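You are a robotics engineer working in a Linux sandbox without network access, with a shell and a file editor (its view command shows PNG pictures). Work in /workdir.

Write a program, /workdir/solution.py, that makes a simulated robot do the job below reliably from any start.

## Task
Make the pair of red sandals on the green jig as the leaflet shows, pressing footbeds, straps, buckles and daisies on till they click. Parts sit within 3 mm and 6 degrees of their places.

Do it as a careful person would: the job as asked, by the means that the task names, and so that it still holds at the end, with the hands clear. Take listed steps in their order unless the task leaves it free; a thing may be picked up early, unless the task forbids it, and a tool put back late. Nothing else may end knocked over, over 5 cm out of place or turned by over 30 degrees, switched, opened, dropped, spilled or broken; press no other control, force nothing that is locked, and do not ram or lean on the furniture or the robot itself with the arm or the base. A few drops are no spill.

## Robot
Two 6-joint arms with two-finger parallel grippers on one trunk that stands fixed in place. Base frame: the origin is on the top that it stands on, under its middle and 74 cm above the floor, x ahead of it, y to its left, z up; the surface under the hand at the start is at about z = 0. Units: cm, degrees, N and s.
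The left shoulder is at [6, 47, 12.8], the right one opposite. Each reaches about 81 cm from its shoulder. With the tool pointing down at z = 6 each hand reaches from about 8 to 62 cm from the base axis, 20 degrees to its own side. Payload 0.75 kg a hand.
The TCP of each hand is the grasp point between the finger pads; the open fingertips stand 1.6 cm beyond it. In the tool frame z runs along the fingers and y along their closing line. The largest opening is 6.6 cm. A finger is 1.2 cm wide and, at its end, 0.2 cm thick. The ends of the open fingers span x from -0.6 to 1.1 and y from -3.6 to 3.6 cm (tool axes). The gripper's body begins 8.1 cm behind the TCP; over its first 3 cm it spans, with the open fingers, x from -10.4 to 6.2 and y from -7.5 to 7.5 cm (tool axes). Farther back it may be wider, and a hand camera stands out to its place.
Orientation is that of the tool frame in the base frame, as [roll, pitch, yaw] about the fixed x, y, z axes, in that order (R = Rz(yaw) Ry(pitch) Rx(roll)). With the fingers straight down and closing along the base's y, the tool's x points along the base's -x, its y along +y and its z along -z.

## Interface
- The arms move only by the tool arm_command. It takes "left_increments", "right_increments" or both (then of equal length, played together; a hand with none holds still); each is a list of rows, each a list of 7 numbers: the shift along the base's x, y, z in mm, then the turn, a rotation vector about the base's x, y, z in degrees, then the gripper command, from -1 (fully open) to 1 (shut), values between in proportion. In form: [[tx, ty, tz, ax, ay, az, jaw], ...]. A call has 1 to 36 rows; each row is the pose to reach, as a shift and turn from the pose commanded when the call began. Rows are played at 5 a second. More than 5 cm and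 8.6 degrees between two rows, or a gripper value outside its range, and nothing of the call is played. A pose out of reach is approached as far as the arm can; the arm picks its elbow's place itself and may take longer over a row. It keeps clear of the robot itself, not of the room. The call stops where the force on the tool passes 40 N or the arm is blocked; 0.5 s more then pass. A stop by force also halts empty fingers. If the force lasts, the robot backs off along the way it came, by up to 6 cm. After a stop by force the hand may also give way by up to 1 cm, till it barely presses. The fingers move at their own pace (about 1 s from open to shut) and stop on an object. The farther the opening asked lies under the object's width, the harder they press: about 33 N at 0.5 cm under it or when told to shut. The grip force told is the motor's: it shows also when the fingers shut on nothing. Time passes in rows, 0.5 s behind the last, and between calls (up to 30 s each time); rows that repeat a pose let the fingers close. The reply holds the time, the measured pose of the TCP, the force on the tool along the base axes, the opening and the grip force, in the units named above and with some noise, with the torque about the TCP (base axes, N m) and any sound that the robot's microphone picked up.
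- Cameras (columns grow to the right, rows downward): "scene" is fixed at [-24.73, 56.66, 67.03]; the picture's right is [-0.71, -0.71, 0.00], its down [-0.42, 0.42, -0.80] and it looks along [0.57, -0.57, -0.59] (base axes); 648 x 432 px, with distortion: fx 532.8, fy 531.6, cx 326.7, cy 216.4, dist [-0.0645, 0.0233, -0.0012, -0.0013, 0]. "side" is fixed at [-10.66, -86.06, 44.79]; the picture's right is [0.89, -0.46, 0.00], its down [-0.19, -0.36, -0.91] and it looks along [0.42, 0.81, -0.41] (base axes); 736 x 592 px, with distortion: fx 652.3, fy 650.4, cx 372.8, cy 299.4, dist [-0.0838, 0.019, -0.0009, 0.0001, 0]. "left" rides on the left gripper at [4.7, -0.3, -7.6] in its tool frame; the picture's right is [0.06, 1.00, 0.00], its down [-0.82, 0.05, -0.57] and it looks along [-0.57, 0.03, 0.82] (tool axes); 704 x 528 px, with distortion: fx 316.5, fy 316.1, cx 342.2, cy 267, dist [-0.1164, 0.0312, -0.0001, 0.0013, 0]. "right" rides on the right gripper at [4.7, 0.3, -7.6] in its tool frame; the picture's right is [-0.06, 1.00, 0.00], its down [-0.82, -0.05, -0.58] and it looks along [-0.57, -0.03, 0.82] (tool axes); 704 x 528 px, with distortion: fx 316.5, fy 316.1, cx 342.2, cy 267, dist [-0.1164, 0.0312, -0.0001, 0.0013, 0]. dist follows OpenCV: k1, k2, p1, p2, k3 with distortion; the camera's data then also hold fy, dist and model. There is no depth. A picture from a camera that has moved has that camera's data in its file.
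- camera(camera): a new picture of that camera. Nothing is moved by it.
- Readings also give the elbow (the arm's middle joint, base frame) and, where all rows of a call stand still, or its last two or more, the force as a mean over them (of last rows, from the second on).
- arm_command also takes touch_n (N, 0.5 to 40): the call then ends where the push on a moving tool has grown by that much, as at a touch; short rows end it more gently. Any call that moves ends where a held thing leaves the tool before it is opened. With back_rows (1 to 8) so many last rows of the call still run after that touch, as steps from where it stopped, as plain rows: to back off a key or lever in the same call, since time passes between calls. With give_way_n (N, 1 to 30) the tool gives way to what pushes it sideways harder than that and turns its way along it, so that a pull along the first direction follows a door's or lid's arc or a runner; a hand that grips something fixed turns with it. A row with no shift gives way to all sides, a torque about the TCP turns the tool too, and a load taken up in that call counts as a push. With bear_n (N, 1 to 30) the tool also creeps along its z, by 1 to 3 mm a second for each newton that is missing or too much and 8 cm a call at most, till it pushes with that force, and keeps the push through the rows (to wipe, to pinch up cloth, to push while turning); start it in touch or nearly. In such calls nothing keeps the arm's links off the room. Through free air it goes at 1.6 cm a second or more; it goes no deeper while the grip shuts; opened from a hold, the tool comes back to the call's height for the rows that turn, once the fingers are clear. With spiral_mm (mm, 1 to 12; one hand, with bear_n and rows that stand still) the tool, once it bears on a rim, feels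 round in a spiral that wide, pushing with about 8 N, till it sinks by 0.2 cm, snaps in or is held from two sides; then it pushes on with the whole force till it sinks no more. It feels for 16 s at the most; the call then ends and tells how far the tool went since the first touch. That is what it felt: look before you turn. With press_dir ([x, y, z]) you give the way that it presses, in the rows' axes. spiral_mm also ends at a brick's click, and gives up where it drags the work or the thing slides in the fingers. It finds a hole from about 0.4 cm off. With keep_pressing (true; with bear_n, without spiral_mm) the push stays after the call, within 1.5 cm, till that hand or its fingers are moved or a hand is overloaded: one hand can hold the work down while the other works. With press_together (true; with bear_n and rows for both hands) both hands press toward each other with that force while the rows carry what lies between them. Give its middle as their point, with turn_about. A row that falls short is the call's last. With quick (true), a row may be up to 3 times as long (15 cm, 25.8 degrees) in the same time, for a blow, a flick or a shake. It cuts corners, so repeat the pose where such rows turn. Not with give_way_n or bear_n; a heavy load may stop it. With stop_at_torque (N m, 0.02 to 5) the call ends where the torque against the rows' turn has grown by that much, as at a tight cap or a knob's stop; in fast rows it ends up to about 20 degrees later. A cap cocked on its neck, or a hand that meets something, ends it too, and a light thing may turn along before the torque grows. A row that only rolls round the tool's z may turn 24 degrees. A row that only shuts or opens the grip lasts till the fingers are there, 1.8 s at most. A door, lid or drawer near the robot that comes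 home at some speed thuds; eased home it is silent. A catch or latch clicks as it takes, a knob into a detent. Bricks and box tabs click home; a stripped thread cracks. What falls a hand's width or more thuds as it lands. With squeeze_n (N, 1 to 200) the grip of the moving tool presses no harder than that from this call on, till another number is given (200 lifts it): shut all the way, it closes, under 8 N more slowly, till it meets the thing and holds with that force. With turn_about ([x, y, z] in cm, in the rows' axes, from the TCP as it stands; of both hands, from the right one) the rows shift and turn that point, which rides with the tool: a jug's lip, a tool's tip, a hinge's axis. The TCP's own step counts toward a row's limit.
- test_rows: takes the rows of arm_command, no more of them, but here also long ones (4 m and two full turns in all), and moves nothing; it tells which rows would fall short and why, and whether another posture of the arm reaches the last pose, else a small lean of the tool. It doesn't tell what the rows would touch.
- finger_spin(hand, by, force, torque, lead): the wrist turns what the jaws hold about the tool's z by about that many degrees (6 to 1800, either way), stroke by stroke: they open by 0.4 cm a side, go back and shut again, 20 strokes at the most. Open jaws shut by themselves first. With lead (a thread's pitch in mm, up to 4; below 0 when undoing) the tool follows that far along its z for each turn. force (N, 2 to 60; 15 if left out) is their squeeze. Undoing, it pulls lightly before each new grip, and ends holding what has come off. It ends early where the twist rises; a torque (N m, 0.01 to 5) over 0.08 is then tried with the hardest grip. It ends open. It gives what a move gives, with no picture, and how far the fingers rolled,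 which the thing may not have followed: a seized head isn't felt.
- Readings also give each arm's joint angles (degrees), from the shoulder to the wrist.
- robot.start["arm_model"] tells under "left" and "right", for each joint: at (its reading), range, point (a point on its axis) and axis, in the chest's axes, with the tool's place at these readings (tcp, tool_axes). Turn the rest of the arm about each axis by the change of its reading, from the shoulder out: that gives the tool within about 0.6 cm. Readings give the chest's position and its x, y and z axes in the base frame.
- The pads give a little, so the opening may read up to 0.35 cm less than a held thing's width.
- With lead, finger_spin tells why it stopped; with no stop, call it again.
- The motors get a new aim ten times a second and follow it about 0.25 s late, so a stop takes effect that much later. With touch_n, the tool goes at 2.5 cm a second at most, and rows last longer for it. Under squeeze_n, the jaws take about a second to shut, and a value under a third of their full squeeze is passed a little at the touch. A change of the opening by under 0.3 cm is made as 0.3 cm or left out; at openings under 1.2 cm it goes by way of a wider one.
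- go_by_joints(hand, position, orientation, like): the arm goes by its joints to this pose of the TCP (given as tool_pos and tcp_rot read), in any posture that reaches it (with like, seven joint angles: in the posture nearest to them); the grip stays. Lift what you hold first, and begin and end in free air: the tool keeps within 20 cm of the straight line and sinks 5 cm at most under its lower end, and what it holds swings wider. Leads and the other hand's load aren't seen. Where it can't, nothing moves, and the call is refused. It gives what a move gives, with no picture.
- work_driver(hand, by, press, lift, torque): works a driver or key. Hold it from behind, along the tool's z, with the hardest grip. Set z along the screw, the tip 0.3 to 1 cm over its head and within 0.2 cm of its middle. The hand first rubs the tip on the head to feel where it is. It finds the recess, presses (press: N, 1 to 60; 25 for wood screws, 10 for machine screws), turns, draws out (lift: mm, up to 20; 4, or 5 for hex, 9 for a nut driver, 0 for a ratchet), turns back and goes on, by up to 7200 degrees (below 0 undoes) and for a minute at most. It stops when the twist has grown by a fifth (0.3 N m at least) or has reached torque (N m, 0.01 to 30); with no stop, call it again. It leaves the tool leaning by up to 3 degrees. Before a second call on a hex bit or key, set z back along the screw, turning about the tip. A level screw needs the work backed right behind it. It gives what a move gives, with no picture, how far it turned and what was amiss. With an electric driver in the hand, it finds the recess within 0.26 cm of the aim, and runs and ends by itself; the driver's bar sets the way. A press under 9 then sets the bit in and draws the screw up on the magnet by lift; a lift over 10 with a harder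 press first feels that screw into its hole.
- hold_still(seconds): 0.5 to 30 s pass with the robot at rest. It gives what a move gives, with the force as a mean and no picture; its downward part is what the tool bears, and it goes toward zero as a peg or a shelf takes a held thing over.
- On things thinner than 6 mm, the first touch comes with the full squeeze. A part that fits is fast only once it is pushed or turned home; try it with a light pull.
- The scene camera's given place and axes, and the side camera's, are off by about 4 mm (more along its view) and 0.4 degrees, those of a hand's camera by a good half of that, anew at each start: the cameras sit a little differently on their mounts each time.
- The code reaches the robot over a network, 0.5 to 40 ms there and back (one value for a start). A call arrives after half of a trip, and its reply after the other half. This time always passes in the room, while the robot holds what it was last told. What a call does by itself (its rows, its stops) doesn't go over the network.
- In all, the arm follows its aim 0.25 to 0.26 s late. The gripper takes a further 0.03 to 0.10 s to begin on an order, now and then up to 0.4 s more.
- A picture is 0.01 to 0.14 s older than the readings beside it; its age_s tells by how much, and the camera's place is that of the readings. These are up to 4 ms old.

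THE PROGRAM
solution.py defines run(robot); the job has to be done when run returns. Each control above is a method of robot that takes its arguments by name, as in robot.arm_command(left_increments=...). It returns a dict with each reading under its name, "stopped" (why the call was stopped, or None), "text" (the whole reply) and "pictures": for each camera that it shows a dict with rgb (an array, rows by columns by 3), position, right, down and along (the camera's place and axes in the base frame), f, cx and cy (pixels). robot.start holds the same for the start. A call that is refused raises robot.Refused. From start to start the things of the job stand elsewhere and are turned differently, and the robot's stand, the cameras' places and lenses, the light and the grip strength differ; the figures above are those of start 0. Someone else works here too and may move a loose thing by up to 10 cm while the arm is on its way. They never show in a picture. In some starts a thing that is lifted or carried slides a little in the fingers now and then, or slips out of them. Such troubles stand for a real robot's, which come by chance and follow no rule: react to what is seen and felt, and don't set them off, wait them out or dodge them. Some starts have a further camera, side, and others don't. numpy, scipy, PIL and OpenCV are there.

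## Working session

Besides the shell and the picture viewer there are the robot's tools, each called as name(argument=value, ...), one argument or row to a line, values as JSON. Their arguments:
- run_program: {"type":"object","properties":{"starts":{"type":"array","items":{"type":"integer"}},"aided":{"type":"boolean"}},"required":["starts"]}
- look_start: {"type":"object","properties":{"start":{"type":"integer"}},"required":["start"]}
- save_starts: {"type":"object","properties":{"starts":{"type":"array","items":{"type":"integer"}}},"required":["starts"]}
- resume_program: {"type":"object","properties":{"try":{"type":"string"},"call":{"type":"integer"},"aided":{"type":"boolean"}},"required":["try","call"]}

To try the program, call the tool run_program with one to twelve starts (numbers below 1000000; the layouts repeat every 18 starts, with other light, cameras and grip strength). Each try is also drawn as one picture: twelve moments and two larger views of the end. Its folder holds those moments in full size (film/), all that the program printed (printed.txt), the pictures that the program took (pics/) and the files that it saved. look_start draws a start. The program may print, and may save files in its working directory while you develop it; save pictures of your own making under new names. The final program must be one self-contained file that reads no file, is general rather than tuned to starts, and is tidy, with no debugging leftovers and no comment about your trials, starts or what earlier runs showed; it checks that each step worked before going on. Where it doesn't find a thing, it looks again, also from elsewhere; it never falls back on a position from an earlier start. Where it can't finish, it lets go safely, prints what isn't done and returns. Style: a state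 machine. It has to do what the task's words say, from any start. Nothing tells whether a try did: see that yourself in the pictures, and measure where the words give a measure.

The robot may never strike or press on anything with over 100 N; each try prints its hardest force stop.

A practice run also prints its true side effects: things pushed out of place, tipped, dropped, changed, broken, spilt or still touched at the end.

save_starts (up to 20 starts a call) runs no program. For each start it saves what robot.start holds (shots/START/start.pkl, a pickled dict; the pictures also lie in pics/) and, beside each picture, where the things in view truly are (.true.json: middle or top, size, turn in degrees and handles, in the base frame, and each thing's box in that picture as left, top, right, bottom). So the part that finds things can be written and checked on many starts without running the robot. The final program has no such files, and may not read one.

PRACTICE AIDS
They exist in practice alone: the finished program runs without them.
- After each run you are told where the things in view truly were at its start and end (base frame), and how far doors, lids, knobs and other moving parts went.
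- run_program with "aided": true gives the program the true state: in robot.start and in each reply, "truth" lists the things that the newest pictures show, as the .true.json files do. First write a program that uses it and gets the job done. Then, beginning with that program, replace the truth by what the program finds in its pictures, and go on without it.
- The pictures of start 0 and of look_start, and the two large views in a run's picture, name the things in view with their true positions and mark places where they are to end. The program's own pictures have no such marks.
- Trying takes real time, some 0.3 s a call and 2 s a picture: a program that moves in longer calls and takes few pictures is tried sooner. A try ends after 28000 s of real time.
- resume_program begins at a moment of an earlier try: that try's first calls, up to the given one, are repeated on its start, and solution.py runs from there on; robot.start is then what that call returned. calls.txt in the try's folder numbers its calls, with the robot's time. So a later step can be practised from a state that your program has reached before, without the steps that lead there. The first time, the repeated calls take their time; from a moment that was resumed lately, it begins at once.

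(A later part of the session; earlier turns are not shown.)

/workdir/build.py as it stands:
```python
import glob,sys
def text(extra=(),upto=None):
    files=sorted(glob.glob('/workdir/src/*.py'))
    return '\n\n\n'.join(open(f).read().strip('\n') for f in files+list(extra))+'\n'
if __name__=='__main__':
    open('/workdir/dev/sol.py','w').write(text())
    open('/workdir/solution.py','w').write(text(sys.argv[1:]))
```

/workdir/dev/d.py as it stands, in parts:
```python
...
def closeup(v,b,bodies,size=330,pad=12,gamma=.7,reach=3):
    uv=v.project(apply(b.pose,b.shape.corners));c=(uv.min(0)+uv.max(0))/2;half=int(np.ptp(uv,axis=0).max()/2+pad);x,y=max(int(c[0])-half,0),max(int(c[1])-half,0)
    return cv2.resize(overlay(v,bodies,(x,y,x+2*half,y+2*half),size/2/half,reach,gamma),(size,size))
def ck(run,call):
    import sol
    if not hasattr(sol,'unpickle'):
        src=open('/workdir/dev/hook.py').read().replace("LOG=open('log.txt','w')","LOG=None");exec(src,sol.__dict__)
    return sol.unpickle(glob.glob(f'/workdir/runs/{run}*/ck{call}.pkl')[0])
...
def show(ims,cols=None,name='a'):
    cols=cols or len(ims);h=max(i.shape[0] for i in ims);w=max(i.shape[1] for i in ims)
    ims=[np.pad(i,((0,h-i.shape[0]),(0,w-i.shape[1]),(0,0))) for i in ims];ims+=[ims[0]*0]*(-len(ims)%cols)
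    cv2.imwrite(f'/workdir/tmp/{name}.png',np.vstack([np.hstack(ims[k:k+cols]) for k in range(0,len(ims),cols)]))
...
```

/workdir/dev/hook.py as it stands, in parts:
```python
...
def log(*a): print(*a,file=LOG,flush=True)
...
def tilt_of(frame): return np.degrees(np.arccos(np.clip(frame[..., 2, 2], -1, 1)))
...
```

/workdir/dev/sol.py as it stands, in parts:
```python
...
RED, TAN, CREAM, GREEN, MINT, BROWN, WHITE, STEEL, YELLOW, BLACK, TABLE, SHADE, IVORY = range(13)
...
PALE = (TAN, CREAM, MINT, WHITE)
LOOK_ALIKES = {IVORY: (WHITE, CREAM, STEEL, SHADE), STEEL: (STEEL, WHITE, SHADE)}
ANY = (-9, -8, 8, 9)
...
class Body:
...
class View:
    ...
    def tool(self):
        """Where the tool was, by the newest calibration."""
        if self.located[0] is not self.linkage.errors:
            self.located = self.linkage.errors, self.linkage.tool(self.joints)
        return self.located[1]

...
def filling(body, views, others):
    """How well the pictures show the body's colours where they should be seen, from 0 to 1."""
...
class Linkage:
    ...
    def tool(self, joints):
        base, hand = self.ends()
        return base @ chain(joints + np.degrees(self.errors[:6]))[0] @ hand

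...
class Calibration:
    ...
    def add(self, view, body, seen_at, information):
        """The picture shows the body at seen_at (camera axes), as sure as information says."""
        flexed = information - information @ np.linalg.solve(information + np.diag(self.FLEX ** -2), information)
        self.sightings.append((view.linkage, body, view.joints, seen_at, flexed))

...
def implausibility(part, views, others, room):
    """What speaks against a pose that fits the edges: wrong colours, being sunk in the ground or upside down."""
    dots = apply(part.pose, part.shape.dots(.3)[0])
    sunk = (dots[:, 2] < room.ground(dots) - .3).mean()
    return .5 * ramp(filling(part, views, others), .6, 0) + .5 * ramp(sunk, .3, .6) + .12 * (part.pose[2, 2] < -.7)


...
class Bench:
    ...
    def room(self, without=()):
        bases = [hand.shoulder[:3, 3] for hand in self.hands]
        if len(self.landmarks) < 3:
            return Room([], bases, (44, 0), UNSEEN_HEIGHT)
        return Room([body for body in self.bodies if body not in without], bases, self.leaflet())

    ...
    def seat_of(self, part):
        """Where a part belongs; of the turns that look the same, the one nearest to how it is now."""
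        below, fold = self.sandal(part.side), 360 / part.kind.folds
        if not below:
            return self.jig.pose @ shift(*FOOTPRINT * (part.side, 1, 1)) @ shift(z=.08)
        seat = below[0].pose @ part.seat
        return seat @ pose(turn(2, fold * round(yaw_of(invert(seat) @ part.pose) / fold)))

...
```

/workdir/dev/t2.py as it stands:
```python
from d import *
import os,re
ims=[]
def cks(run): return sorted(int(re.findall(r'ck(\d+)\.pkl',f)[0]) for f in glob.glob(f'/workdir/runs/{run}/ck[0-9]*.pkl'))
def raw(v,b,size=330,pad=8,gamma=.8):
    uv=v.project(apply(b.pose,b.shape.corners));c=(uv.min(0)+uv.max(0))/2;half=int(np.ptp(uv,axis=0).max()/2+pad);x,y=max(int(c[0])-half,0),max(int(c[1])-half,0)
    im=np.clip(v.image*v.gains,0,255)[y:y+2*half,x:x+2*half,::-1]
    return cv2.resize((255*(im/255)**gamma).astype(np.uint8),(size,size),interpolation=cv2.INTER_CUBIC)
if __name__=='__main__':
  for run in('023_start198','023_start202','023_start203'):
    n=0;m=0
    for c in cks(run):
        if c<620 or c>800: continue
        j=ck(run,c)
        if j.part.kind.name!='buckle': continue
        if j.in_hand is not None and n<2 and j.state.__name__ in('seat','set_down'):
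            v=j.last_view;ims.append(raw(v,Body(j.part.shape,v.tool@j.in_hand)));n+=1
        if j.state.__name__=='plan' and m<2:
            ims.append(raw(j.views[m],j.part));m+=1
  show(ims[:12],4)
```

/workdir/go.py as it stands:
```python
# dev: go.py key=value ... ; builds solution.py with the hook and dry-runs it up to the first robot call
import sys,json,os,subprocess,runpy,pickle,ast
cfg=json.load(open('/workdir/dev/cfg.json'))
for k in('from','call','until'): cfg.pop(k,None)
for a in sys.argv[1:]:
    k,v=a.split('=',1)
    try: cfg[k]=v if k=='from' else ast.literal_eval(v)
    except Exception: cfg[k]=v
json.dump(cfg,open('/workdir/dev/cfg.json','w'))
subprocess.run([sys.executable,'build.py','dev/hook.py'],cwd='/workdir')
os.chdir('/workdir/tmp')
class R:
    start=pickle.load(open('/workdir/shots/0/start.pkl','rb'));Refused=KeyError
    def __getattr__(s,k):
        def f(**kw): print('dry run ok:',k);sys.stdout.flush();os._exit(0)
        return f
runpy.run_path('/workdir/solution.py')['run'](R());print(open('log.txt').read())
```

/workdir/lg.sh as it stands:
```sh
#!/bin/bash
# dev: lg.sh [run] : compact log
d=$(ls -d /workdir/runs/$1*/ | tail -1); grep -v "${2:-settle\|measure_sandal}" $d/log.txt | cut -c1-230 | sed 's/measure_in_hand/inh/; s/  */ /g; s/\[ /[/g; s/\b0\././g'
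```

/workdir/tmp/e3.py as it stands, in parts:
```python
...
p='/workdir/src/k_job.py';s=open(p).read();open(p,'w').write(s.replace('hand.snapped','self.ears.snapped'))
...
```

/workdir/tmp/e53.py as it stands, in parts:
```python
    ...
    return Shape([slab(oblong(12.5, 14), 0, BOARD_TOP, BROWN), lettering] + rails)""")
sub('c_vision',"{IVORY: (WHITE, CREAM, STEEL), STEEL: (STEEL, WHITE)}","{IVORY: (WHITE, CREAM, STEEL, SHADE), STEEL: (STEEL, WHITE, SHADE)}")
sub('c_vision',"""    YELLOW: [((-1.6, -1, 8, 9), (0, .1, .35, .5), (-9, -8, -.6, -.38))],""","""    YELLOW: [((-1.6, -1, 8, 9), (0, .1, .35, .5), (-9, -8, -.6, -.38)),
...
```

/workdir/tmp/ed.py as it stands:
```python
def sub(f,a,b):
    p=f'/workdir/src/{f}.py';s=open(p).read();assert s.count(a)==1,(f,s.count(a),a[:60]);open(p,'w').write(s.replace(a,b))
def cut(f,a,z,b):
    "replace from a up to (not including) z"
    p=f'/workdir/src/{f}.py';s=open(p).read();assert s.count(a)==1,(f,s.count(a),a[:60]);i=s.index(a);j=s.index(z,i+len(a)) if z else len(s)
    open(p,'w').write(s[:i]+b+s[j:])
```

```bash
cd /workdir && ls runs | tail -1; ./lg.sh $(ls runs | tail -1) | cut -c1-170
```

```text
041_start9012
[733] examine left daisy
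 examine .84 f0.73 true [22.4, 26.2, 1.3] y-47.0 t0 me [22.03 26.07 1.25] y42 t0
 choose_step left w1.9 tilt 0>0 [14. . .]
 measure_load .72 [.07 .02 -.02 .49 -.01 -.14] o1.84
 measure_load .78 [.05 .01 .02 .32 .5 -.02] o1.84
[763] examine left daisy
 examine .72 f0.85 true [14.4, .0, .5] y-50.0 t0 me [14.02 -.19 .39] y85 t0
 choose_step right w1.9 tilt 15>15 True
 measure_load .53/.73 [-.12 .01 .21 .74 5.91 -.79] o1.84
 measure_load .84 [-.11 .02 .2 .78 3.97 -.42] o1.84
 measure_load .79 [-.13 .02 .24 .25 4.35 -1.09] o1.84
 push [.06 .08 .23] 4:8/.10 7:11/-.23 [.02 -.02] SNAP
 inspect .89 [-.01 -.04 -.06 -1.25 1.41 -1.69] sandal [.06 -.1 -.82] true [37.0, -10.5, 7.7] y-54.0 t0 me [36.51 -10.8 7.76] y82 t0
[807] examine right daisy
!! [813] examine right daisy: Setback it is not where it was
[825] examine right daisy
!! [831] examine right daisy: Setback it is not where it was
[879] examine right daisy
 examine .82 f0.79 true [22.4, -45.7, .9] y-64.0 t37 me [21.86 -45.97 .9 ] y-23 t36
 choose_step right w1.9 tilt 20>30 True
 measure_load .81 [.08 -.01 -.06 -.15 .05 -.51] o1.8
 measure_load .77 [.11 .01 -.16 .28 .26 -.8 ] o1.8
 measure_load .79 [.11 .01 -.17 .4 .6 -.38] o1.8
 push [-. .05 .37] 4:10/.10 [.01 -.02] SNAP
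 inspect .92 [.02 -.01 -.03 -.75 -.54 .38] sandal [.08 .15 .79] true [25.7, -9.4, 7.7] y-141.0 t0 me [25.19 -9.63 7.76] y-96 t0
end 918 1378.6 cpu 30 MB 232 missing []
```

```bash
cd /workdir; cat tmp/s0.txt tmp/s1.txt | grep -v '\[\]' | tail -4 | cut -c1-200; cat > dev/t37.py <<'E'
from t2 import *
j=ck('041_start9012','825');p=j.part;print(p.middle,tilt_of(p.pose))
o=[b for b in j.bench.bodies if b is not p]
print(j.refined[-1][:2],filling(p,j.recent,o),implausibility(p,j.recent,o,j.bench.room(j.bench.parts)))
show([closeup(v,p,j.bench.bodies,260,20) for v in j.recent])
E
cd dev; python t37.py
```

```text
027_start213 [('left daisy', 'old', 'none', 'new', '')]
029_start217 [('left outsole', 'old', '1.2/0', 'new', '1.2/0'), ('left footbed', 'old', '1.3/0', 'new', '1.3/0'), ('left heel strap', 'old', '1.2/0', 'new', '1.2/0'), ('left instep strap', 'old', '1.3
032_start219 [('right toe strap', 'old', '1.1/0', 'new', '1.1/0'), ('right buckle', 'old', '1.1/0', 'new', '1.1/0')]
037_start246 [('left daisy', 'old', 'none', 'new', '')]
[ 35.66 -22.26   1.45] 60.472491938625836
(np.float64(0.6758470877210515), 52) 0.65041575054529 0.0
```

View /workdir/tmp/a.png

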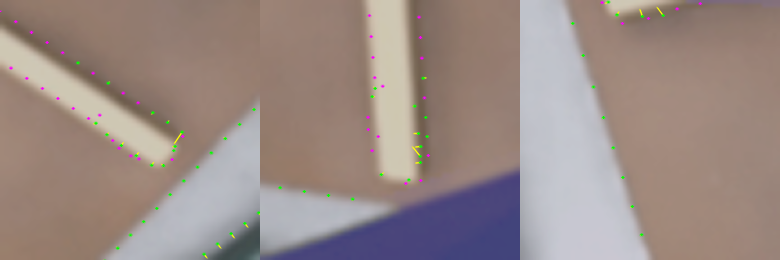

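```bash
cd /workdir/tmp && cat > e54.py <<'E'
from ed import *
sub('c_vision',"{IVORY: (WHITE, CREAM, STEEL, SHADE), STEEL: (STEEL, WHITE, SHADE)}","{IVORY: (WHITE, CREAM, TAN, STEEL, SHADE), STEEL: (STEEL, WHITE)}")
E
python e54.py; cd ..; python go.py
```

```text
dry run ok: go_by_joints
```

run_program(
  starts=[406,407,408,409,410,411,412,413],
  aided=true,
)

```text
start 406: the program ran to its end; ended at 1618 s after 1066 calls; force stops 3, the hardest at 47 N; side effects: none; picture: runs/042_start406/film.png
truly, at the start (base frame, cm): sandal jig middle [30.4, 5.0, 1.3], turned -90.0 degrees; left child outsole middle [35.2, 24.0, 2.3], turned -90.0 degrees; right child outsole middle [35.2, -14.0, 2.3], turned -90.0 degrees; left child footbed middle [35.2, 33.7, 2.4], turned -90.0 degrees; heel strap middle [21.2, 24.0, 3.1], turned -90.0 degrees; left instep strap middle [21.9, 35.2, 1.9], turned 157.0 degrees; buckle middle [39.5, 41.4, 1.2], turned 91.0 degrees; left toe strap middle [24.4, 46.1, 1.4], turned 104.0 degrees; daisy button middle [43.0, 44.0, 1.3], turned -93.0 degrees; right child footbed middle [35.2, -23.7, 2.4], turned -90.0 degrees; heel strap middle [20.1, -13.5, 3.1], turned -70.0 degrees; right instep strap middle [21.5, -22.5, 3.4], turned -90.0 degrees; buckle middle [28.1, -35.9, 0.9], turned 81.0 degrees; right toe strap middle [15.1, -29.3, 0.9], turned 84.0 degrees; daisy button middle [41.6, -32.0, 1.3], turned -39.0 degrees; right sandal board middle [31.0, -22.5, 0.8], turned -90.0 degrees
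truly, at the end (base frame, cm): sandal jig middle [30.5, 5.0, 1.3], turned -90.0 degrees; left child outsole middle [30.8, 10.5, 2.6], turned -89.0 degrees; right child outsole middle [30.9, -0.5, 2.6], turned -90.0 degrees; left child footbed middle [30.8, 10.5, 3.7], turned -90.0 degrees; heel strap middle [24.6, 10.5, 5.7], turned -89.0 degrees; left instep strap middle [30.2, 10.6, 6.1], turned -90.0 degrees; buckle middle [30.2, 10.9, 8.7], turned -91.0 degrees; left toe strap middle [34.3, 10.5, 5.6], turned -90.0 degrees; daisy button middle [34.3, 10.8, 7.7], turned 45.0 degrees; right child footbed middle [30.9, -0.5, 3.7], turned -89.0 degrees; heel strap middle [24.8, -0.6, 5.7], turned -89.0 degrees; right instep strap middle [30.4, -0.6, 6.1], turned -89.0 degrees; buckle middle [30.4, -0.9, 8.7], turned -89.0 degrees; right toe strap middle [34.4, -0.4, 5.5], turned -89.0 degrees; daisy button middle [34.5, -0.7, 7.7], turned 91.0 degrees; left sandal board middle [31.0, 32.5, 0.8], turned -90.0 degrees
right heel strap: it has been moved
right heel strap: it is not where it was
right daisy: stopped in row 3 (right hand): the force on the tool passed its limit at 47 N (the readings are from after the stop); the commanded pose is now the measured one
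right daisy: stopped in row 3 (left hand): the force on the tool passed its limit at 40 N (the readings are from after the stop); the commanded pose is now the measured one
right daisy: stopped in row 3 (right hand): the force on the tool passed its limit at 40 N (the readings are from after the stop); the commanded pose is now the measured one
Both sandals are made.

start 407: the program ran to its end; ended at 1261 s after 830 calls; force stops 0; side effects: none; picture: runs/042_start407/film.png
truly, at the start (base frame, cm): sandal jig middle [30.4, 5.0, 1.3], turned -90.0 degrees; left child outsole middle [34.8, 24.4, 2.3], turned -91.0 degrees; right child outsole middle [35.2, -14.0, 2.3], turned -90.0 degrees; left child footbed middle [34.9, 34.1, 2.4], turned -91.0 degrees; heel strap middle [20.8, 24.7, 3.1], turned -91.0 degrees; left instep strap middle [21.2, 33.1, 3.4], turned -91.0 degrees; buckle middle [28.0, 46.0, 1.0], turned -92.0 degrees; left toe strap middle [37.8, 41.4, 1.6], turned -40.0 degrees; daisy button middle [43.9, 44.5, 1.3], turned 115.0 degrees; right child footbed middle [35.2, -23.7, 2.4], turned -90.0 degrees; heel strap middle [21.2, -14.0, 3.1], turned -90.0 degrees; right instep strap middle [22.1, -21.1, 1.9], turned -42.0 degrees; buckle middle [30.0, -35.7, 0.9], turned 13.0 degrees; right toe strap middle [9.7, -29.5, 0.8], turned 103.0 degrees; daisy button middle [36.2, -36.0, 0.5], turned 83.0 degrees; right sandal board middle [31.0, -22.5, 0.8], turned -90.0 degrees
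truly, at the end (base frame, cm): sandal jig middle [30.4, 5.0, 1.3], turned -90.0 degrees; left child outsole middle [30.7, 10.5, 2.6], turned -90.0 degrees; right child outsole middle [30.7, -0.5, 2.6], turned -90.0 degrees; left child footbed middle [30.7, 10.5, 3.7], turned -90.0 degrees; heel strap middle [24.6, 10.6, 5.7], turned -90.0 degrees; left instep strap middle [30.2, 10.6, 6.1], turned -90.0 degrees; buckle middle [30.2, 10.9, 8.7], turned 88.0 degrees; left toe strap middle [34.3, 10.5, 5.6], turned -91.0 degrees; daisy button middle [34.3, 10.8, 7.7], turned -90.0 degrees; right child footbed middle [30.7, -0.5, 3.7], turned -90.0 degrees; heel strap middle [24.6, -0.5, 5.7], turned -90.0 degrees; right instep strap middle [30.2, -0.6, 6.1], turned -90.0 degrees; buckle middle [30.2, -0.9, 8.7], turned 89.0 degrees; right toe strap middle [34.3, -0.5, 5.5], turned -90.0 degrees; daisy button middle [34.3, -0.8, 7.7], turned 91.0 degrees; left sandal board middle [30.7, 33.0, 0.8], turned -91.0 degrees
Both sandals are made.

start 408: the program ran to its end; ended at 1468 s after 944 calls; force stops 0; side effects: none; picture: runs/042_start408/film.png
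truly, at the start (base frame, cm): sandal jig middle [31.8, -6.2, 1.3], turned 173.0 degrees; left child outsole middle [40.2, 14.0, 2.3], turned -90.0 degrees; right child outsole middle [40.2, -24.0, 2.3], turned -90.0 degrees; left child footbed middle [40.2, 23.7, 2.4], turned -90.0 degrees; heel strap middle [26.7, 9.5, 2.9], turned -109.0 degrees; left instep strap middle [26.5, 22.5, 3.4], turned -90.0 degrees; buckle middle [22.5, 34.9, 1.2], turned 104.0 degrees; left toe strap middle [28.0, 31.9, 1.6], turned -33.0 degrees; daisy button middle [22.5, 25.8, 1.3], turned -47.0 degrees; right child footbed middle [40.2, -33.7, 2.4], turned -90.0 degrees; heel strap middle [26.2, -24.0, 3.1], turned -90.0 degrees; right instep strap middle [26.5, -32.5, 3.4], turned -90.0 degrees; buckle middle [41.0, -42.2, 1.2], turned -46.0 degrees; right toe strap middle [6.8, -32.2, 0.8], turned -124.0 degrees; daisy button middle [22.4, -45.7, 0.9], turned -65.0 degrees; right sandal board middle [36.0, -32.5, 0.8], turned -90.0 degrees
truly, at the end (base frame, cm): sandal jig middle [31.8, -6.2, 1.3], turned 173.0 degrees; left child outsole middle [37.1, -7.0, 2.6], turned 173.0 degrees; right child outsole middle [26.4, -6.0, 2.6], turned 173.0 degrees; left child footbed middle [37.1, -7.0, 3.7], turned 174.0 degrees; heel strap middle [37.8, -1.0, 5.7], turned 173.0 degrees; left instep strap middle [37.3, -6.5, 6.1], turned 173.0 degrees; buckle middle [37.6, -6.6, 8.7], turned 172.0 degrees; left toe strap middle [36.7, -10.6, 5.6], turned 174.0 degrees; daisy button middle [37.0, -10.6, 7.7], turned 38.0 degrees; right child footbed middle [26.4, -6.0, 3.7], turned 172.0 degrees; heel strap middle [27.1, 0.1, 5.7], turned 173.0 degrees; right instep strap middle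 [26.4, -5.5, 6.1], turned 173.0 degrees; buckle middle [26.1, -5.4, 8.7], turned -7.0 degrees; right toe strap middle [26.0, -9.5, 5.6], turned 173.0 degrees; daisy button middle [25.7, -9.5, 7.7], turned -141.0 degrees; right sandal board middle [36.0, -32.5, 0.8], turned -90.0 degrees
left footbed: it has shifted in the fingers
right toe strap: it has been moved
right toe strap: out of reach
right toe strap: it is not where it was
Both sandals are made.

start 409: the program ran to its end; ended at 1205 s after 800 calls; force stops 0; side effects: none; picture: runs/042_start409/film.png
truly, at the start (base frame, cm): sandal jig middle [30.4, 5.0, 1.3], turned -90.0 degrees; left child outsole middle [35.2, 24.0, 2.3], turned -90.0 degrees; right child outsole middle [35.2, -16.2, 2.3], turned -91.0 degrees; left child footbed middle [35.2, 33.7, 2.4], turned -90.0 degrees; heel strap middle [20.8, 21.9, 3.1], turned 13.0 degrees; left instep strap middle [21.5, 32.5, 3.4], turned -90.0 degrees; buckle middle [25.0, 44.9, 1.2], turned -152.0 degrees; left toe strap middle [42.0, 40.0, 1.6], turned 178.0 degrees; daisy button middle [17.3, 42.9, 1.3], turned -165.0 degrees; right child footbed middle [35.1, -25.9, 2.4], turned -91.0 degrees; heel strap middle [20.9, -13.6, 3.1], turned 114.0 degrees; right instep strap middle [21.4, -24.6, 3.4], turned -91.0 degrees; buckle middle [40.0, -35.2, 1.2], turned -74.0 degrees; right toe strap middle [16.3, -26.7, 1.4], turned -97.0 degrees; daisy button middle [32.9, -34.4, 1.3], turned 51.0 degrees; left sandal board middle [31.0, 32.5, 0.8], turned -90.0 degrees
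truly, at the end (base frame, cm): sandal jig middle [30.5, 5.0, 1.3], turned -90.0 degrees; left child outsole middle [30.7, 10.5, 2.6], turned -89.0 degrees; right child outsole middle [30.6, -0.5, 2.6], turned -90.0 degrees; left child footbed middle [30.7, 10.5, 3.7], turned -90.0 degrees; heel strap middle [24.6, 10.5, 5.7], turned -89.0 degrees; left instep strap middle [30.2, 10.6, 6.1], turned -90.0 degrees; buckle middle [30.2, 10.9, 8.7], turned -91.0 degrees; left toe strap middle [34.3, 10.5, 5.6], turned -90.0 degrees; daisy button middle [34.3, 10.8, 7.7], turned -138.0 degrees; right child footbed middle [30.6, -0.5, 3.7], turned -90.0 degrees; heel strap middle [24.5, -0.5, 5.7], turned -91.0 degrees; right instep strap middle [30.1, -0.6, 6.1], turned -90.0 degrees; buckle middle [30.1, -0.9, 8.7], turned 91.0 degrees; right toe strap middle [34.2, -0.5, 5.5], turned -90.0 degrees; daisy button middle [34.2, -0.8, 7.7], turned 135.0 degrees; left sandal board middle [31.0, 32.5, 0.8], turned -90.0 degrees
left toe strap: it has been moved
Both sandals are made.

start 410: the program ran to its end; ended at 1274 s after 794 calls; force stops 0; side effects: none; picture: runs/042_start410/film.png
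truly, at the start (base frame, cm): sandal jig middle [33.8, -0.8, 1.3], turned 9.0 degrees; left child outsole middle [40.2, 19.0, 2.3], turned -90.0 degrees; right child outsole middle [40.2, -19.0, 2.3], turned -90.0 degrees; left child footbed middle [40.2, 28.7, 2.4], turned -90.0 degrees; heel strap middle [26.2, 19.0, 3.1], turned -90.0 degrees; left instep strap middle [26.4, 25.1, 1.9], turned -9.0 degrees; buckle middle [41.2, 38.7, 1.2], turned 123.0 degrees; left toe strap middle [26.5, 36.3, 2.9], turned -90.0 degrees; daisy button middle [37.2, 36.1, 1.3], turned 160.0 degrees; right child footbed middle [40.2, -28.7, 2.4], turned -90.0 degrees; heel strap middle [26.2, -19.0, 3.1], turned -90.0 degrees; right instep strap middle [26.5, -27.5, 3.4], turned -90.0 degrees; buckle middle [44.7, -34.5, 1.2], turned 167.0 degrees; right toe strap middle [16.8, -34.3, 0.8], turned 82.0 degrees; daisy button middle [53.6, -37.1, 0.5], turned 168.0 degrees; right sandal board middle [36.0, -27.5, 0.8], turned -90.0 degrees
truly, at the end (base frame, cm): sandal jig middle [33.8, -0.8, 1.3], turned 9.0 degrees; left child outsole middle [28.3, -1.2, 2.6], turned 8.0 degrees; right child outsole middle [39.1, 0.2, 2.6], turned 9.0 degrees; left child footbed middle [28.3, -1.2, 3.7], turned 8.0 degrees; heel strap middle [29.1, -7.3, 5.7], turned 8.0 degrees; left instep strap middle [28.3, -1.8, 6.1], turned 7.0 degrees; buckle middle [28.0, -1.8, 8.7], turned 8.0 degrees; left toe strap middle [27.8, 2.3, 5.6], turned 8.0 degrees; daisy button middle [27.5, 2.3, 7.7], turned -38.0 degrees; right child footbed middle [39.1, 0.2, 3.7], turned 9.0 degrees; heel strap middle [40.1, -5.8, 5.7], turned 9.0 degrees; right instep strap middle [39.3, -0.3, 6.1], turned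 9.0 degrees; buckle middle [39.6, -0.2, 8.7], turned 8.0 degrees; right toe strap middle [38.5, 3.7, 5.5], turned 9.0 degrees; daisy button middle [38.8, 3.8, 7.7], turned -81.0 degrees; right sandal board middle [36.0, -27.5, 0.8], turned -90.0 degrees
left outsole: it does not sit in its place
Both sandals are made.

start 411: the program ran to its end; ended at 1227 s after 798 calls; force stops 0; side effects: none; picture: runs/042_start411/film.png
truly, at the start (base frame, cm): sandal jig middle [30.4, 5.0, 1.3], turned -90.0 degrees; left child outsole middle [35.2, 24.0, 2.3], turned -90.0 degrees; right child outsole middle [35.2, -14.0, 2.3], turned -90.0 degrees; left child footbed middle [35.2, 33.7, 2.4], turned -90.0 degrees; heel strap middle [22.3, 23.9, 3.1], turned 179.0 degrees; left instep strap middle [21.5, 32.5, 3.4], turned -90.0 degrees; buckle middle [42.1, 41.5, 1.2], turned 34.0 degrees; left toe strap middle [29.2, 45.2, 1.5], turned 54.0 degrees; daisy button middle [37.9, 46.1, 1.0], turned -176.0 degrees; right child footbed middle [35.2, -23.7, 2.4], turned -90.0 degrees; heel strap middle [21.2, -14.0, 3.1], turned -90.0 degrees; right instep strap middle [21.5, -22.5, 3.4], turned -90.0 degrees; buckle middle [32.8, -35.9, 0.9], turned 89.0 degrees; right toe strap middle [11.4, -29.7, 0.8], turned 57.0 degrees; daisy button middle [43.6, -29.8, 1.3], turned 1.0 degrees; right sandal board middle [31.0, -22.5, 0.8], turned -90.0 degrees
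truly, at the end (base frame, cm): sandal jig middle [30.4, 5.0, 1.3], turned -90.0 degrees; left child outsole middle [30.6, 10.5, 2.6], turned -89.0 degrees; right child outsole middle [30.6, -0.5, 2.6], turned -91.0 degrees; left child footbed middle [30.6, 10.5, 3.7], turned -89.0 degrees; heel strap middle [24.5, 10.4, 5.7], turned -89.0 degrees; left instep strap middle [30.1, 10.6, 6.1], turned -89.0 degrees; buckle middle [30.1, 10.9, 8.7], turned 90.0 degrees; left toe strap middle [34.2, 10.5, 5.6], turned -89.0 degrees; daisy button middle [34.2, 10.8, 7.7], turned -89.0 degrees; right child footbed middle [30.6, -0.5, 3.7], turned -90.0 degrees; heel strap middle [24.5, -0.5, 5.7], turned -91.0 degrees; right instep strap middle [30.1, -0.6, 6.1], turned -90.0 degrees; buckle middle [30.1, -0.9, 8.7], turned -89.0 degrees; right toe strap middle [34.2, -0.5, 5.5], turned -90.0 degrees; daisy button middle [34.2, -0.8, 7.7], turned -179.0 degrees; left sandal board middle [31.0, 32.5, 0.8], turned -90.0 degrees
Both sandals are made.

start 412: the program ran to its end; ended at 1448 s after 913 calls; force stops 0; side effects: none; picture: runs/042_start412/film.png
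truly, at the start (base frame, cm): sandal jig middle [34.3, 1.4, 1.3], turned 85.0 degrees; left child outsole middle [40.2, 19.0, 2.3], turned -90.0 degrees; right child outsole middle [40.2, -19.0, 2.3], turned -90.0 degrees; left child footbed middle [40.2, 28.7, 2.4], turned -90.0 degrees; heel strap middle [24.8, 19.4, 3.1], turned -1.0 degrees; left instep strap middle [26.5, 27.5, 3.4], turned -90.0 degrees; buckle middle [38.2, 37.3, 1.2], turned -92.0 degrees; left toe strap middle [22.7, 34.3, 1.6], turned -86.0 degrees; daisy button middle [44.3, 38.7, 1.3], turned 114.0 degrees; right child footbed middle [40.2, -28.7, 2.4], turned -90.0 degrees; heel strap middle [25.4, -16.6, 2.9], turned -43.0 degrees; right instep strap middle [26.5, -27.5, 3.4], turned -90.0 degrees; buckle middle [47.0, -39.8, 1.2], turned 44.0 degrees; right toe strap middle [22.5, -38.3, 1.5], turned -165.0 degrees; daisy button middle [22.6, -24.2, 1.3], turned 35.0 degrees; right sandal board middle [36.0, -27.5, 0.8], turned -90.0 degrees
truly, at the end (base frame, cm): sandal jig middle [34.3, 1.4, 1.3], turned 85.0 degrees; left child outsole middle [33.4, -3.9, 2.6], turned 87.0 degrees; right child outsole middle [34.5, 6.8, 2.6], turned 85.0 degrees; left child footbed middle [33.4, -3.9, 3.7], turned 86.0 degrees; heel strap middle [39.5, -4.3, 5.7], turned 86.0 degrees; left instep strap middle [33.9, -4.0, 6.1], turned 86.0 degrees; buckle middle [33.9, -4.3, 8.7], turned 85.0 degrees; left toe strap middle [29.8, -3.6, 5.6], turned 86.0 degrees; daisy button middle [29.8, -3.9, 7.7], turned 43.0 degrees; right child footbed middle [34.5, 6.8, 3.7], turned 85.0 degrees; heel strap middle [40.6, 6.2, 5.7], turned 85.0 degrees; right instep strap middle [35.0, 6.8, 6.1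], turned 85.0 degrees; buckle middle [35.1, 7.1, 8.7], turned -95.0 degrees; right toe strap middle [30.9, 7.1, 5.5], turned 84.0 degrees; daisy button middle [31.0, 7.4, 7.7], turned 85.0 degrees; left sandal board middle [36.0, 27.5, 0.8], turned -90.0 degrees
right heel strap: it has been moved
Both sandals are made.

start 413: the program ran to its end; ended at 1243 s after 816 calls; force stops 0; side effects: none; picture: runs/042_start413/film.png
truly, at the start (base frame, cm): sandal jig middle [32.4, -0.1, 1.3], turned -164.0 degrees; left child outsole middle [40.0, 19.8, 2.3], turned -87.0 degrees; right child outsole middle [41.2, -19.5, 2.3], turned -89.0 degrees; left child footbed middle [39.5, 29.4, 2.4], turned -87.0 degrees; heel strap middle [25.2, 19.5, 3.1], turned 93.0 degrees; left instep strap middle [27.4, 25.4, 1.9], turned 11.0 degrees; buckle middle [40.6, 35.3, 1.2], turned -101.0 degrees; left toe strap middle [29.0, 37.7, 1.6], turned 6.0 degrees; daisy button middle [47.0, 39.7, 1.3], turned -58.0 degrees; right child footbed middle [40.2, -28.7, 2.4], turned -90.0 degrees; heel strap middle [26.2, -19.0, 3.1], turned -90.0 degrees; right instep strap middle [26.5, -27.5, 3.4], turned -90.0 degrees; buckle middle [21.5, -25.7, 1.0], turned 0.0 degrees; right toe strap middle [25.0, -36.1, 1.6], turned 38.0 degrees; daisy button middle [37.4, -34.3, 1.3], turned 14.0 degrees; right sandal board middle [36.0, -27.5, 0.8], turned -90.0 degrees
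truly, at the end (base frame, cm): sandal jig middle [32.4, -0.1, 1.3], turned -164.0 degrees; left child outsole middle [37.7, 1.2, 2.6], turned -165.0 degrees; right child outsole middle [27.2, -1.9, 2.6], turned -164.0 degrees; left child footbed middle [37.7, 1.2, 3.7], turned -165.0 degrees; heel strap middle [36.2, 7.1, 5.7], turned -165.0 degrees; left instep strap middle [37.7, 1.7, 6.1], turned -165.0 degrees; buckle middle [37.9, 1.7, 8.7], turned -165.0 degrees; left toe strap middle [38.6, -2.3, 5.6], turned -166.0 degrees; daisy button middle [38.9, -2.3, 7.7], turned 104.0 degrees; right child footbed middle [27.2, -1.9, 3.7], turned -165.0 degrees; heel strap middle [25.6, 4.0, 5.7], turned -165.0 degrees; right instep strap middle [27.0, -1.5, 6.1], turned -165.0 degrees; buckle middle [26.7, -1.5, 8.7], turned -166.0 degrees; right toe strap middle [28.2, -5.4, 5.5], turned -165.0 degrees; daisy button middle [27.9, -5.5, 7.7], turned 103.0 degrees; left sandal board middle [35.3, 28.1, 0.8], turned -87.0 degrees
right daisy: it has shifted in the fingers
Both sandals are made.
```

```bash
cd /workdir; ./lg.sh 042_start406 | grep -A80 -m1 "examine right daisy" | cut -c1-190; ./lg.sh 042_start410 | sed -n 2,16p | cut -c1-170
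```

```text
[795] examine right daisy
 examine .87 f0.88 true [41.9, -31.9, 1.3] y-39.0 t0 me [42.24 -32.29 1.23] y51 t0
 choose_step right w1.9 tilt 22>23 True
 measure_load .81 [.1 -.01 .04 -.02 -.06 -.78] o1.79
 measure_load .82 [.1 -.01 .04 .15 -.17 -.64] o1.79
 measure_load .78 [.1 -.01 .04 .04 -.14 -.88] o1.79
 >> 834 stopped in row 3 (right hand): the force on the tool passed its limit at 47 N (the readings are from after the stop); the commande 
!! [834] seat right daisy: Blocked stopped in row 3 (right hand): the force on the tool passed its limit at 47 N (the readings are from
[841] examine right daisy
 examine .77 f0.76 true [12.7, .1, .5] y63.0 t0 me [13.18 -.18 .4 ] y-162 t0
 choose_step left w1.9 tilt 30>30 True
 measure_load .70 [-.19 .01 .1 -.03 -.47 -.71] o1.85
 measure_load .51/.60 [-.18 .02 .09 .27 -.33 -1.06] o1.79
 measure_load .49/.67 [-.45 .1 .3 1.86 8.82 -5.24] o1.79
 >> 883 stopped in row 3 (left hand): the force on the tool passed its limit at 40 N (the readings are from after the stop); the commanded 
!! [883] seat right daisy: Blocked stopped in row 3 (left hand): the force on the tool passed its limit at 40 N (the readings are from 
[890] examine right daisy
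 examine .76 f0.83 true [13.5, .4, .5] y1.0 t0 me [13.95 .31 .39] y-134 t0
 choose_step right w1.9 tilt 0>0 True
 measure_load .82 [-.02 -.01 -.03 .34 .93 .75] o1.86
 measure_load .72 [. -.01 -.08 .28 1. .57] o1.86
 measure_load .86 [.04 -.02 -.16 -.28 .62 .32] o1.86
 push [.06 .13 .45] 4:13/.44 7:15/.43 10:13/.42 13:22/.40 [.01 .05] -
 measure_load .72 [-.01 -.04 -.07 -.8 1.25 .74] o1.86
 measure_load .67/.73 [-.02 -.03 -.05 -.29 .72 .18] o1.86
 measure_load .87 [.04 -.03 -.16 -.7 .58 .39] o1.86
 push [.19 .05 .43] 4:5/.41 7:10/.40 10:18/.39 13:19/.39 [.06 -.12] -
 measure_load .76 [.01 -.03 -.07 -.61 1.03 .11] o1.85
 measure_load .70 [-.02 -.02 -.02 -.69 .75 -.22] o1.85
 measure_load .82 [.03 -.03 -.14 -.72 .41 .36] o1.85
 push [-.02 -.04 .39] 4:9/.39 7:11/.38 10:14/.37 13:19/.35 [-.02 -.1 ] -
 measure_load .80 [. -.02 -.04 -.43 .62 -.27] o1.85
 measure_load .69 [-.01 -.03 -.03 -.55 .78 .53] o1.85
 measure_load .77 [.04 -.03 -.13 -.45 -.49 -.01] o1.85
 push [-.02 -.05 .38] 4:11/.38 7:15/.37 10:18/.35 13:20/.27 16:16/-.12 19:23/-.15 22:31/-.17 25:31/-.17 [-.15 -.04] -
 measure_load .37/.49 [-.01 -.02 .08 .16 -.24 .34] o1.79
 measure_load .39/.44 [-.01 -.02 .07 .15 -.13 .38] o1.79
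 measure_load .38/.46 [-.01 -.02 .08 .08 -.24 .29] o1.79
 >> 1015 stopped in row 3 (right hand): the force on the tool passed its limit at 40 N (the readings are from after the stop); the commande 
!! [1015] seat right daisy: Blocked stopped in row 3 (right hand): the force on the tool passed its limit at 40 N (the readings are from
[1023] examine right daisy
 examine .73 f0.75 true [13.3, .3, .5] y-23.0 t0 me [13.8 .02 .38] y111 t0
 choose_step right w1.9 tilt 15>15 True
 measure_load .69 [.03 -.01 .09 -.03 .86 -.6 ] o1.79
 measure_load .93 [.08 -. -.02 .05 .79 -.76] o1.79
 measure_load .92 [.08 -. -.01 .06 .9 -.84] o1.79
 push [-.05 -.06 .15] 4:8/-.01 [.01 -.05] SNAP
 inspect .97 [.05 -. -.09 .46 -.91 .59] sandal [.12 .11 .75] true [34.5, -.7, 7.7] y91.0 t0 me [35. -1.05 7.76] y-135 t0
end 1066 1617.6 cpu 187 MB 402 missing []
[78] examine left outsole
 examine .96 f0.93 true [40.2, 19.0, 2.3] y-90.0 t0 me [40.09 18.9 2.23] y-90 t0
 choose_step left w5.6 tilt 0>0 True
 measure_load .95 [.04 -.03 .06 -.35 -.17 .15] o5.53
 measure_load .97 [.06 -.02 .05 -.04 -.15 .2 ] o5.53
 measure_load .96 [.05 -.02 .06 -.17 -.12 .16] o5.53
 push [-.01 .02 -.04] 2:9/-.04
!! [122] inspect left outsole: Setback it does not sit in its place
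[122] examine left outsole
 examine .98 f0.99 true [28.4, -1.5, 2.6] y9.0 t0 me [28.22 -1.77 2.62] y9 t0
 choose_step right w5.6 tilt 0>0 True
 measure_load .96 [-.1 .02 -.05 .32 -1.44 .02] o5.55
 measure_load .97 [-.11 .02 -.05 .47 -1.43 .02] o5.55
 measure_load .96 [-.1 .01 -.04 .15 -1.44 .03] o5.55
 push [.06 .01 -.02] 2:10/-.04
```

```bash
cd /workdir; sed -n 818,841p runs/042_start406/calls.txt | tr '\n' ';'; cat > dev/t38.py <<'E'
from t2 import *
ims=[]
for c in ('fail834','fail883','fail1015'):
    j=ck('042_start406',c);p=j.part;v=j.last_view;h=j.hand
    seat=j.bench.seat_of(p);held=Body(p.shape,v.tool@j.in_hand)
    print(c,h.trace,h.name,'tool-seat',(h.tool@j.in_hand-seat)[:3,3],tilt_of(held.pose),j.tries,h.joints)
    B=[b for b in j.bench.bodies if b is not p]+[held]
    ims+=[raw(v,held,400,50,.7),closeup(v,held,B,400,50)]
show(ims,4)
E
cd dev; python t38.py
```

```text
818 1252.5 s arm_command;819 1252.5 s camera;820 1254.1 s arm_command;821 1255.2 s arm_command;822 1256.4 s arm_command;823 1257.5 s arm_command;824 1258.6 s arm_command;825 1259.8 s arm_command;826 1261.9 s arm_command;827 1263.0 s arm_command;828 1264.2 s arm_command;829 1265.3 s arm_command;830 1266.5 s arm_command;831 1267.6 s arm_command;832 1268.7 s arm_command;833 1269.9 s arm_command;834 1270.9 s arm_command;835 1273.0 s arm_command;836 1273.8 s go_by_joints;837 1273.9 s test_rows;838 1277.7 s arm_command;839 1281.2 s arm_command;840 1282.5 s arm_command;841 1285.1 s arm_command;fail834 [array([0.12, 0.14, 0.39]), '4:9/0.38', '7:13/0.39', '10:15/0.21', '13:22/-0.00', '16:28/-0.22', '19:32/-0.31', '22:31/-0.69'] right tool-seat [ 0.46 -0.94 -0.77] 0.2328932000368655 0 [ 50.59  31.5   73.32  17.23  67.02 107.47]
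fail883 [array([-0.07,  0.06,  0.26]), '4:9/0.15', '7:14/0.10', '10:14/-0.27', '13:21/-0.45', '16:26/-0.45', '19:31/-0.46'] left tool-seat [ 0.15  0.29 -0.46] 9.519551975887737 0 [ -53.02   35.99   65.04  -14.59   71.95 -109.81]
fail1015 [array([-0.04, -0.01,  0.08]), '4:12/-0.22', '7:15/-0.24', '10:18/-0.36', '13:18/-0.45', '16:22/-0.48', '19:27/-0.49', '22:30/-0.52'] right tool-seat [ 0.29 -0.39 -0.48] 0.43723982762118463 4 [  57.53   40.71   54.89    1.31   84.98 -102.29]
```

View /workdir/tmp/a.png

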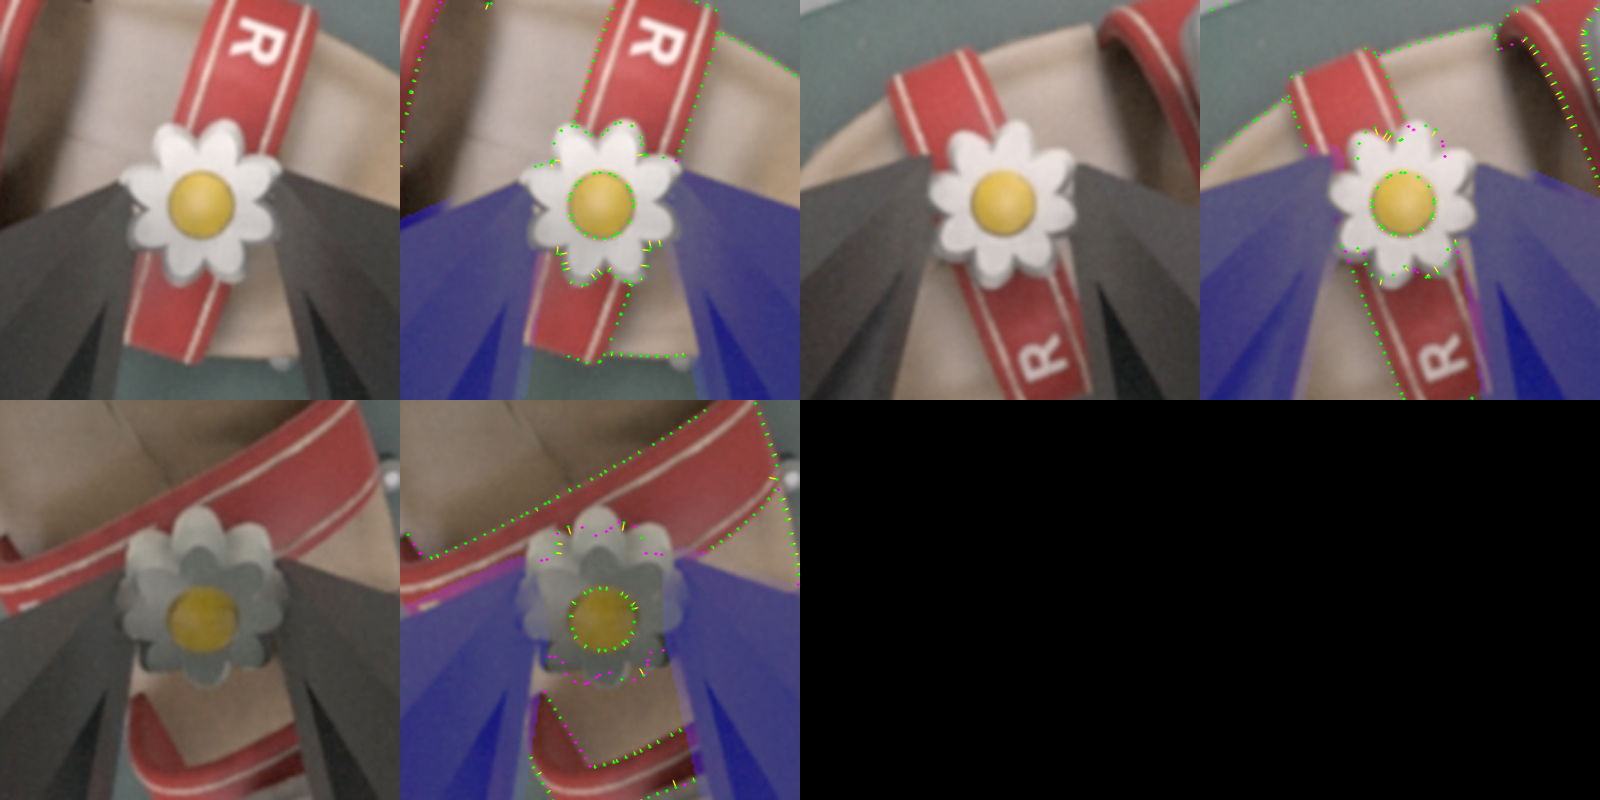

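```bash
cd /workdir; cat > dev/t39.py <<'E'
import glob,re,collections,numpy as np
S=collections.defaultdict(list);M=collections.defaultdict(list);first=collections.defaultdict(list)
for f in sorted(glob.glob('runs/0[234]*/log.txt')):
    if int(f[5:8])<29 or int(f[5:8]) in(30,31,35,36,40,41): continue
    kind=None;seen=set()
    for l in open(f):
        m=re.match(r'\[\d+\] examine (\w+) (.*)',l)
        if m: kind=m[2].strip();name=m[1]+kind
        if l.strip().startswith('push') and kind:
            t=[tuple(map(float,x)) for x in re.findall(r'(\d+):(-?\d+)/(-?[\d.]+)',l)]
            if t[0][0]==2: continue
            (S if 'SNAP' in l else M)[kind].append((f[5:17],t))
            if name not in seen: first[kind].append('SNAP' in l);seen.add(name)
for k in S:
    print(k,'first try',sum(first[k]),'/',len(first[k]),'force',sorted(collections.Counter(int(t[-1][0]) for _,t in S[k]).items()),'height at snap',np.percentile([t[-1][2] for _,t in S[k]],[0,5,50,100]),'lowest before',min([x[2] for _,t in S[k] for x in t[:-1]]+[9]))
for k in('buckle','daisy'):
    for r,t in S[k]:
        if t[-1][0]>7: print(k,'late',r,[(int(a),c) for a,b,c in t])
    for r,t in M[k]: print(k,'miss',r,[(int(a),c) for a,b,c in t])
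E
python dev/t39.py
```

```text
footbed first try 66 / 66 force [(13, 22), (16, 40), (19, 4)] height at snap [-0.01    0.0225  0.08    0.29  ] lowest before 0.06
heel strap first try 64 / 64 force [(10, 4), (13, 42), (16, 17), (19, 1)] height at snap [-0.03 -0.02  0.01  0.14] lowest before 0.04
instep strap first try 64 / 64 force [(7, 1), (10, 2), (13, 35), (16, 24), (19, 2)] height at snap [-0.04   -0.0285  0.03    0.13  ] lowest before -0.0
toe strap first try 64 / 64 force [(10, 2), (13, 11), (16, 43), (19, 8)] height at snap [-0.19  -0.16  -0.095  0.02 ] lowest before -0.08
buckle first try 64 / 64 force [(4, 1), (7, 10), (10, 50), (13, 3)] height at snap [0.27 0.29 0.35 0.45] lowest before 0.35
daisy first try 60 / 62 force [(4, 43), (7, 16), (10, 2), (16, 1)] height at snap [-0.17   -0.1185  0.02    0.15  ] lowest before -0.0
buckle late 029_start204 [(4, 0.41), (7, 0.4), (10, 0.35)]
buckle late 029_start204 [(4, 0.47), (7, 0.46), (10, 0.38)]
buckle late 029_start205 [(4, 0.46), (7, 0.45), (10, 0.35)]
buckle late 029_start205 [(4, 0.47), (7, 0.45), (10, 0.4)]
buckle late 029_start216 [(4, 0.41), (7, 0.41), (10, 0.34)]
buckle late 029_start216 [(4, 0.42), (7, 0.41), (10, 0.33)]
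buckle late 029_start217 [(4, 0.44), (7, 0.41), (10, 0.35)]
buckle late 029_start217 [(4, 0.44), (7, 0.43), (10, 0.38)]
buckle late 032_start218 [(4, 0.77), (7, 0.77), (10, 0.78), (13, 0.38)]
buckle late 032_start218 [(4, 0.38), (7, 0.38), (10, 0.35)]
buckle late 032_start219 [(4, 0.42), (7, 0.42), (10, 0.45), (13, 0.37)]
buckle late 032_start219 [(4, 0.42), (7, 0.41), (10, 0.37)]
buckle late 032_start220 [(4, 0.4), (7, 0.39), (10, 0.36)]
buckle late 032_start220 [(4, 0.39), (7, 0.38), (10, 0.29)]
buckle late 032_start221 [(4, 0.42), (7, 0.45), (10, 0.35)]
buckle late 032_start221 [(4, 0.44), (7, 0.47), (10, 0.37)]
buckle late 032_start222 [(4, 0.42), (7, 0.4), (10, 0.32)]
buckle late 032_start222 [(4, 0.41), (7, 0.41), (10, 0.32)]
buckle late 032_start223 [(4, 0.4), (7, 0.4), (10, 0.33)]
buckle late 032_start223 [(4, 0.43), (7, 0.42), (10, 0.32)]
buckle late 033_start224 [(4, 0.43), (7, 0.44), (10, 0.34)]
buckle late 033_start224 [(4, 0.42), (7, 0.44), (10, 0.37)]
buckle late 033_start225 [(4, 0.44), (7, 0.43), (10, 0.38)]
buckle late 033_start225 [(4, 0.49), (7, 0.47), (10, 0.39)]
buckle late 033_start226 [(4, 0.45), (7, 0.46), (10, 0.37)]
buckle late 033_start227 [(4, 0.72), (7, 0.77), (10, 0.41)]
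buckle late 033_start227 [(4, 0.46), (7, 0.43), (10, 0.37)]
buckle late 033_start228 [(4, 0.4), (7, 0.38), (10, 0.32)]
buckle late 033_start229 [(4, 0.4), (7, 0.41), (10, 0.36)]
buckle late 033_start229 [(4, 0.46), (7, 0.42), (10, 0.36)]
buckle late 037_start246 [(4, 0.45), (7, 0.45), (10, 0.39)]
buckle late 037_start248 [(4, 0.44), (7, 0.4), (10, 0.37), (13, 0.29)]
buckle late 037_start250 [(4, 0.41), (7, 0.39), (10, 0.29)]
buckle late 037_start250 [(4, 0.41), (7, 0.4), (10, 0.35)]
buckle late 037_start251 [(4, 0.45), (7, 0.45), (10, 0.37)]
buckle late 037_start259 [(4, 0.43), (7, 0.43), (10, 0.34)]
buckle late 037_start259 [(4, 0.4), (7, 0.38), (10, 0.32)]
buckle late 037_start264 [(4, 0.43), (7, 0.42), (10, 0.35)]
buckle late 039_start282 [(4, 0.46), (7, 0.44), (10, 0.38)]
buckle late 039_start901 [(4, 0.5), (7, 0.52), (10, 0.45)]
buckle late 042_start406 [(4, 0.4), (7, 0.4), (10, 0.33)]
buckle late 042_start406 [(4, 0.44), (7, 0.38), (10, 0.32)]
buckle late 042_start407 [(4, 0.48), (7, 0.44), (10, 0.35)]
buckle late 042_start408 [(4, 0.35), (7, 0.35), (10, 0.28)]
buckle late 042_start409 [(4, 0.46), (7, 0.45), (10, 0.36)]
buckle late 042_start409 [(4, 0.44), (7, 0.45), (10, 0.38)]
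buckle late 042_start410 [(4, 0.39), (7, 0.37), (10, 0.29)]
buckle late 042_start411 [(4, 0.42), (7, 0.41), (10, 0.31)]
buckle late 042_start411 [(4, 0.41), (7, 0.41), (10, 0.36)]
buckle late 042_start412 [(4, 0.4), (7, 0.38), (10, 0.33)]
buckle late 042_start412 [(4, 0.4), (7, 0.41), (10, 0.31)]
buckle late 042_start413 [(4, 0.44), (7, 0.41), (10, 0.35)]
buckle late 042_start413 [(4, 0.7), (7, 0.51), (10, 0.41)]
daisy late 042_start412 [(4, 0.25), (7, 0.25), (10, -0.09)]
daisy late 042_start413 [(4, 0.36), (7, 0.3), (10, -0.04)]
daisy late 042_start413 [(4, 0.21), (7, 0.2), (10, 0.18), (13, 0.18), (16, 0.12)]
daisy miss 032_start219 [(4, -0.13), (7, -0.17), (10, -0.7)]
daisy miss 042_start406 [(4, 0.44), (7, 0.43), (10, 0.42), (13, 0.4)]
daisy miss 042_start406 [(4, 0.41), (7, 0.4), (10, 0.39), (13, 0.39)]
daisy miss 042_start406 [(4, 0.39), (7, 0.38), (10, 0.37), (13, 0.35)]
daisy miss 042_start406 [(4, 0.38), (7, 0.37), (10, 0.35), (13, 0.27), (16, -0.12), (19, -0.15), (22, -0.17), (25, -0.17)]
```

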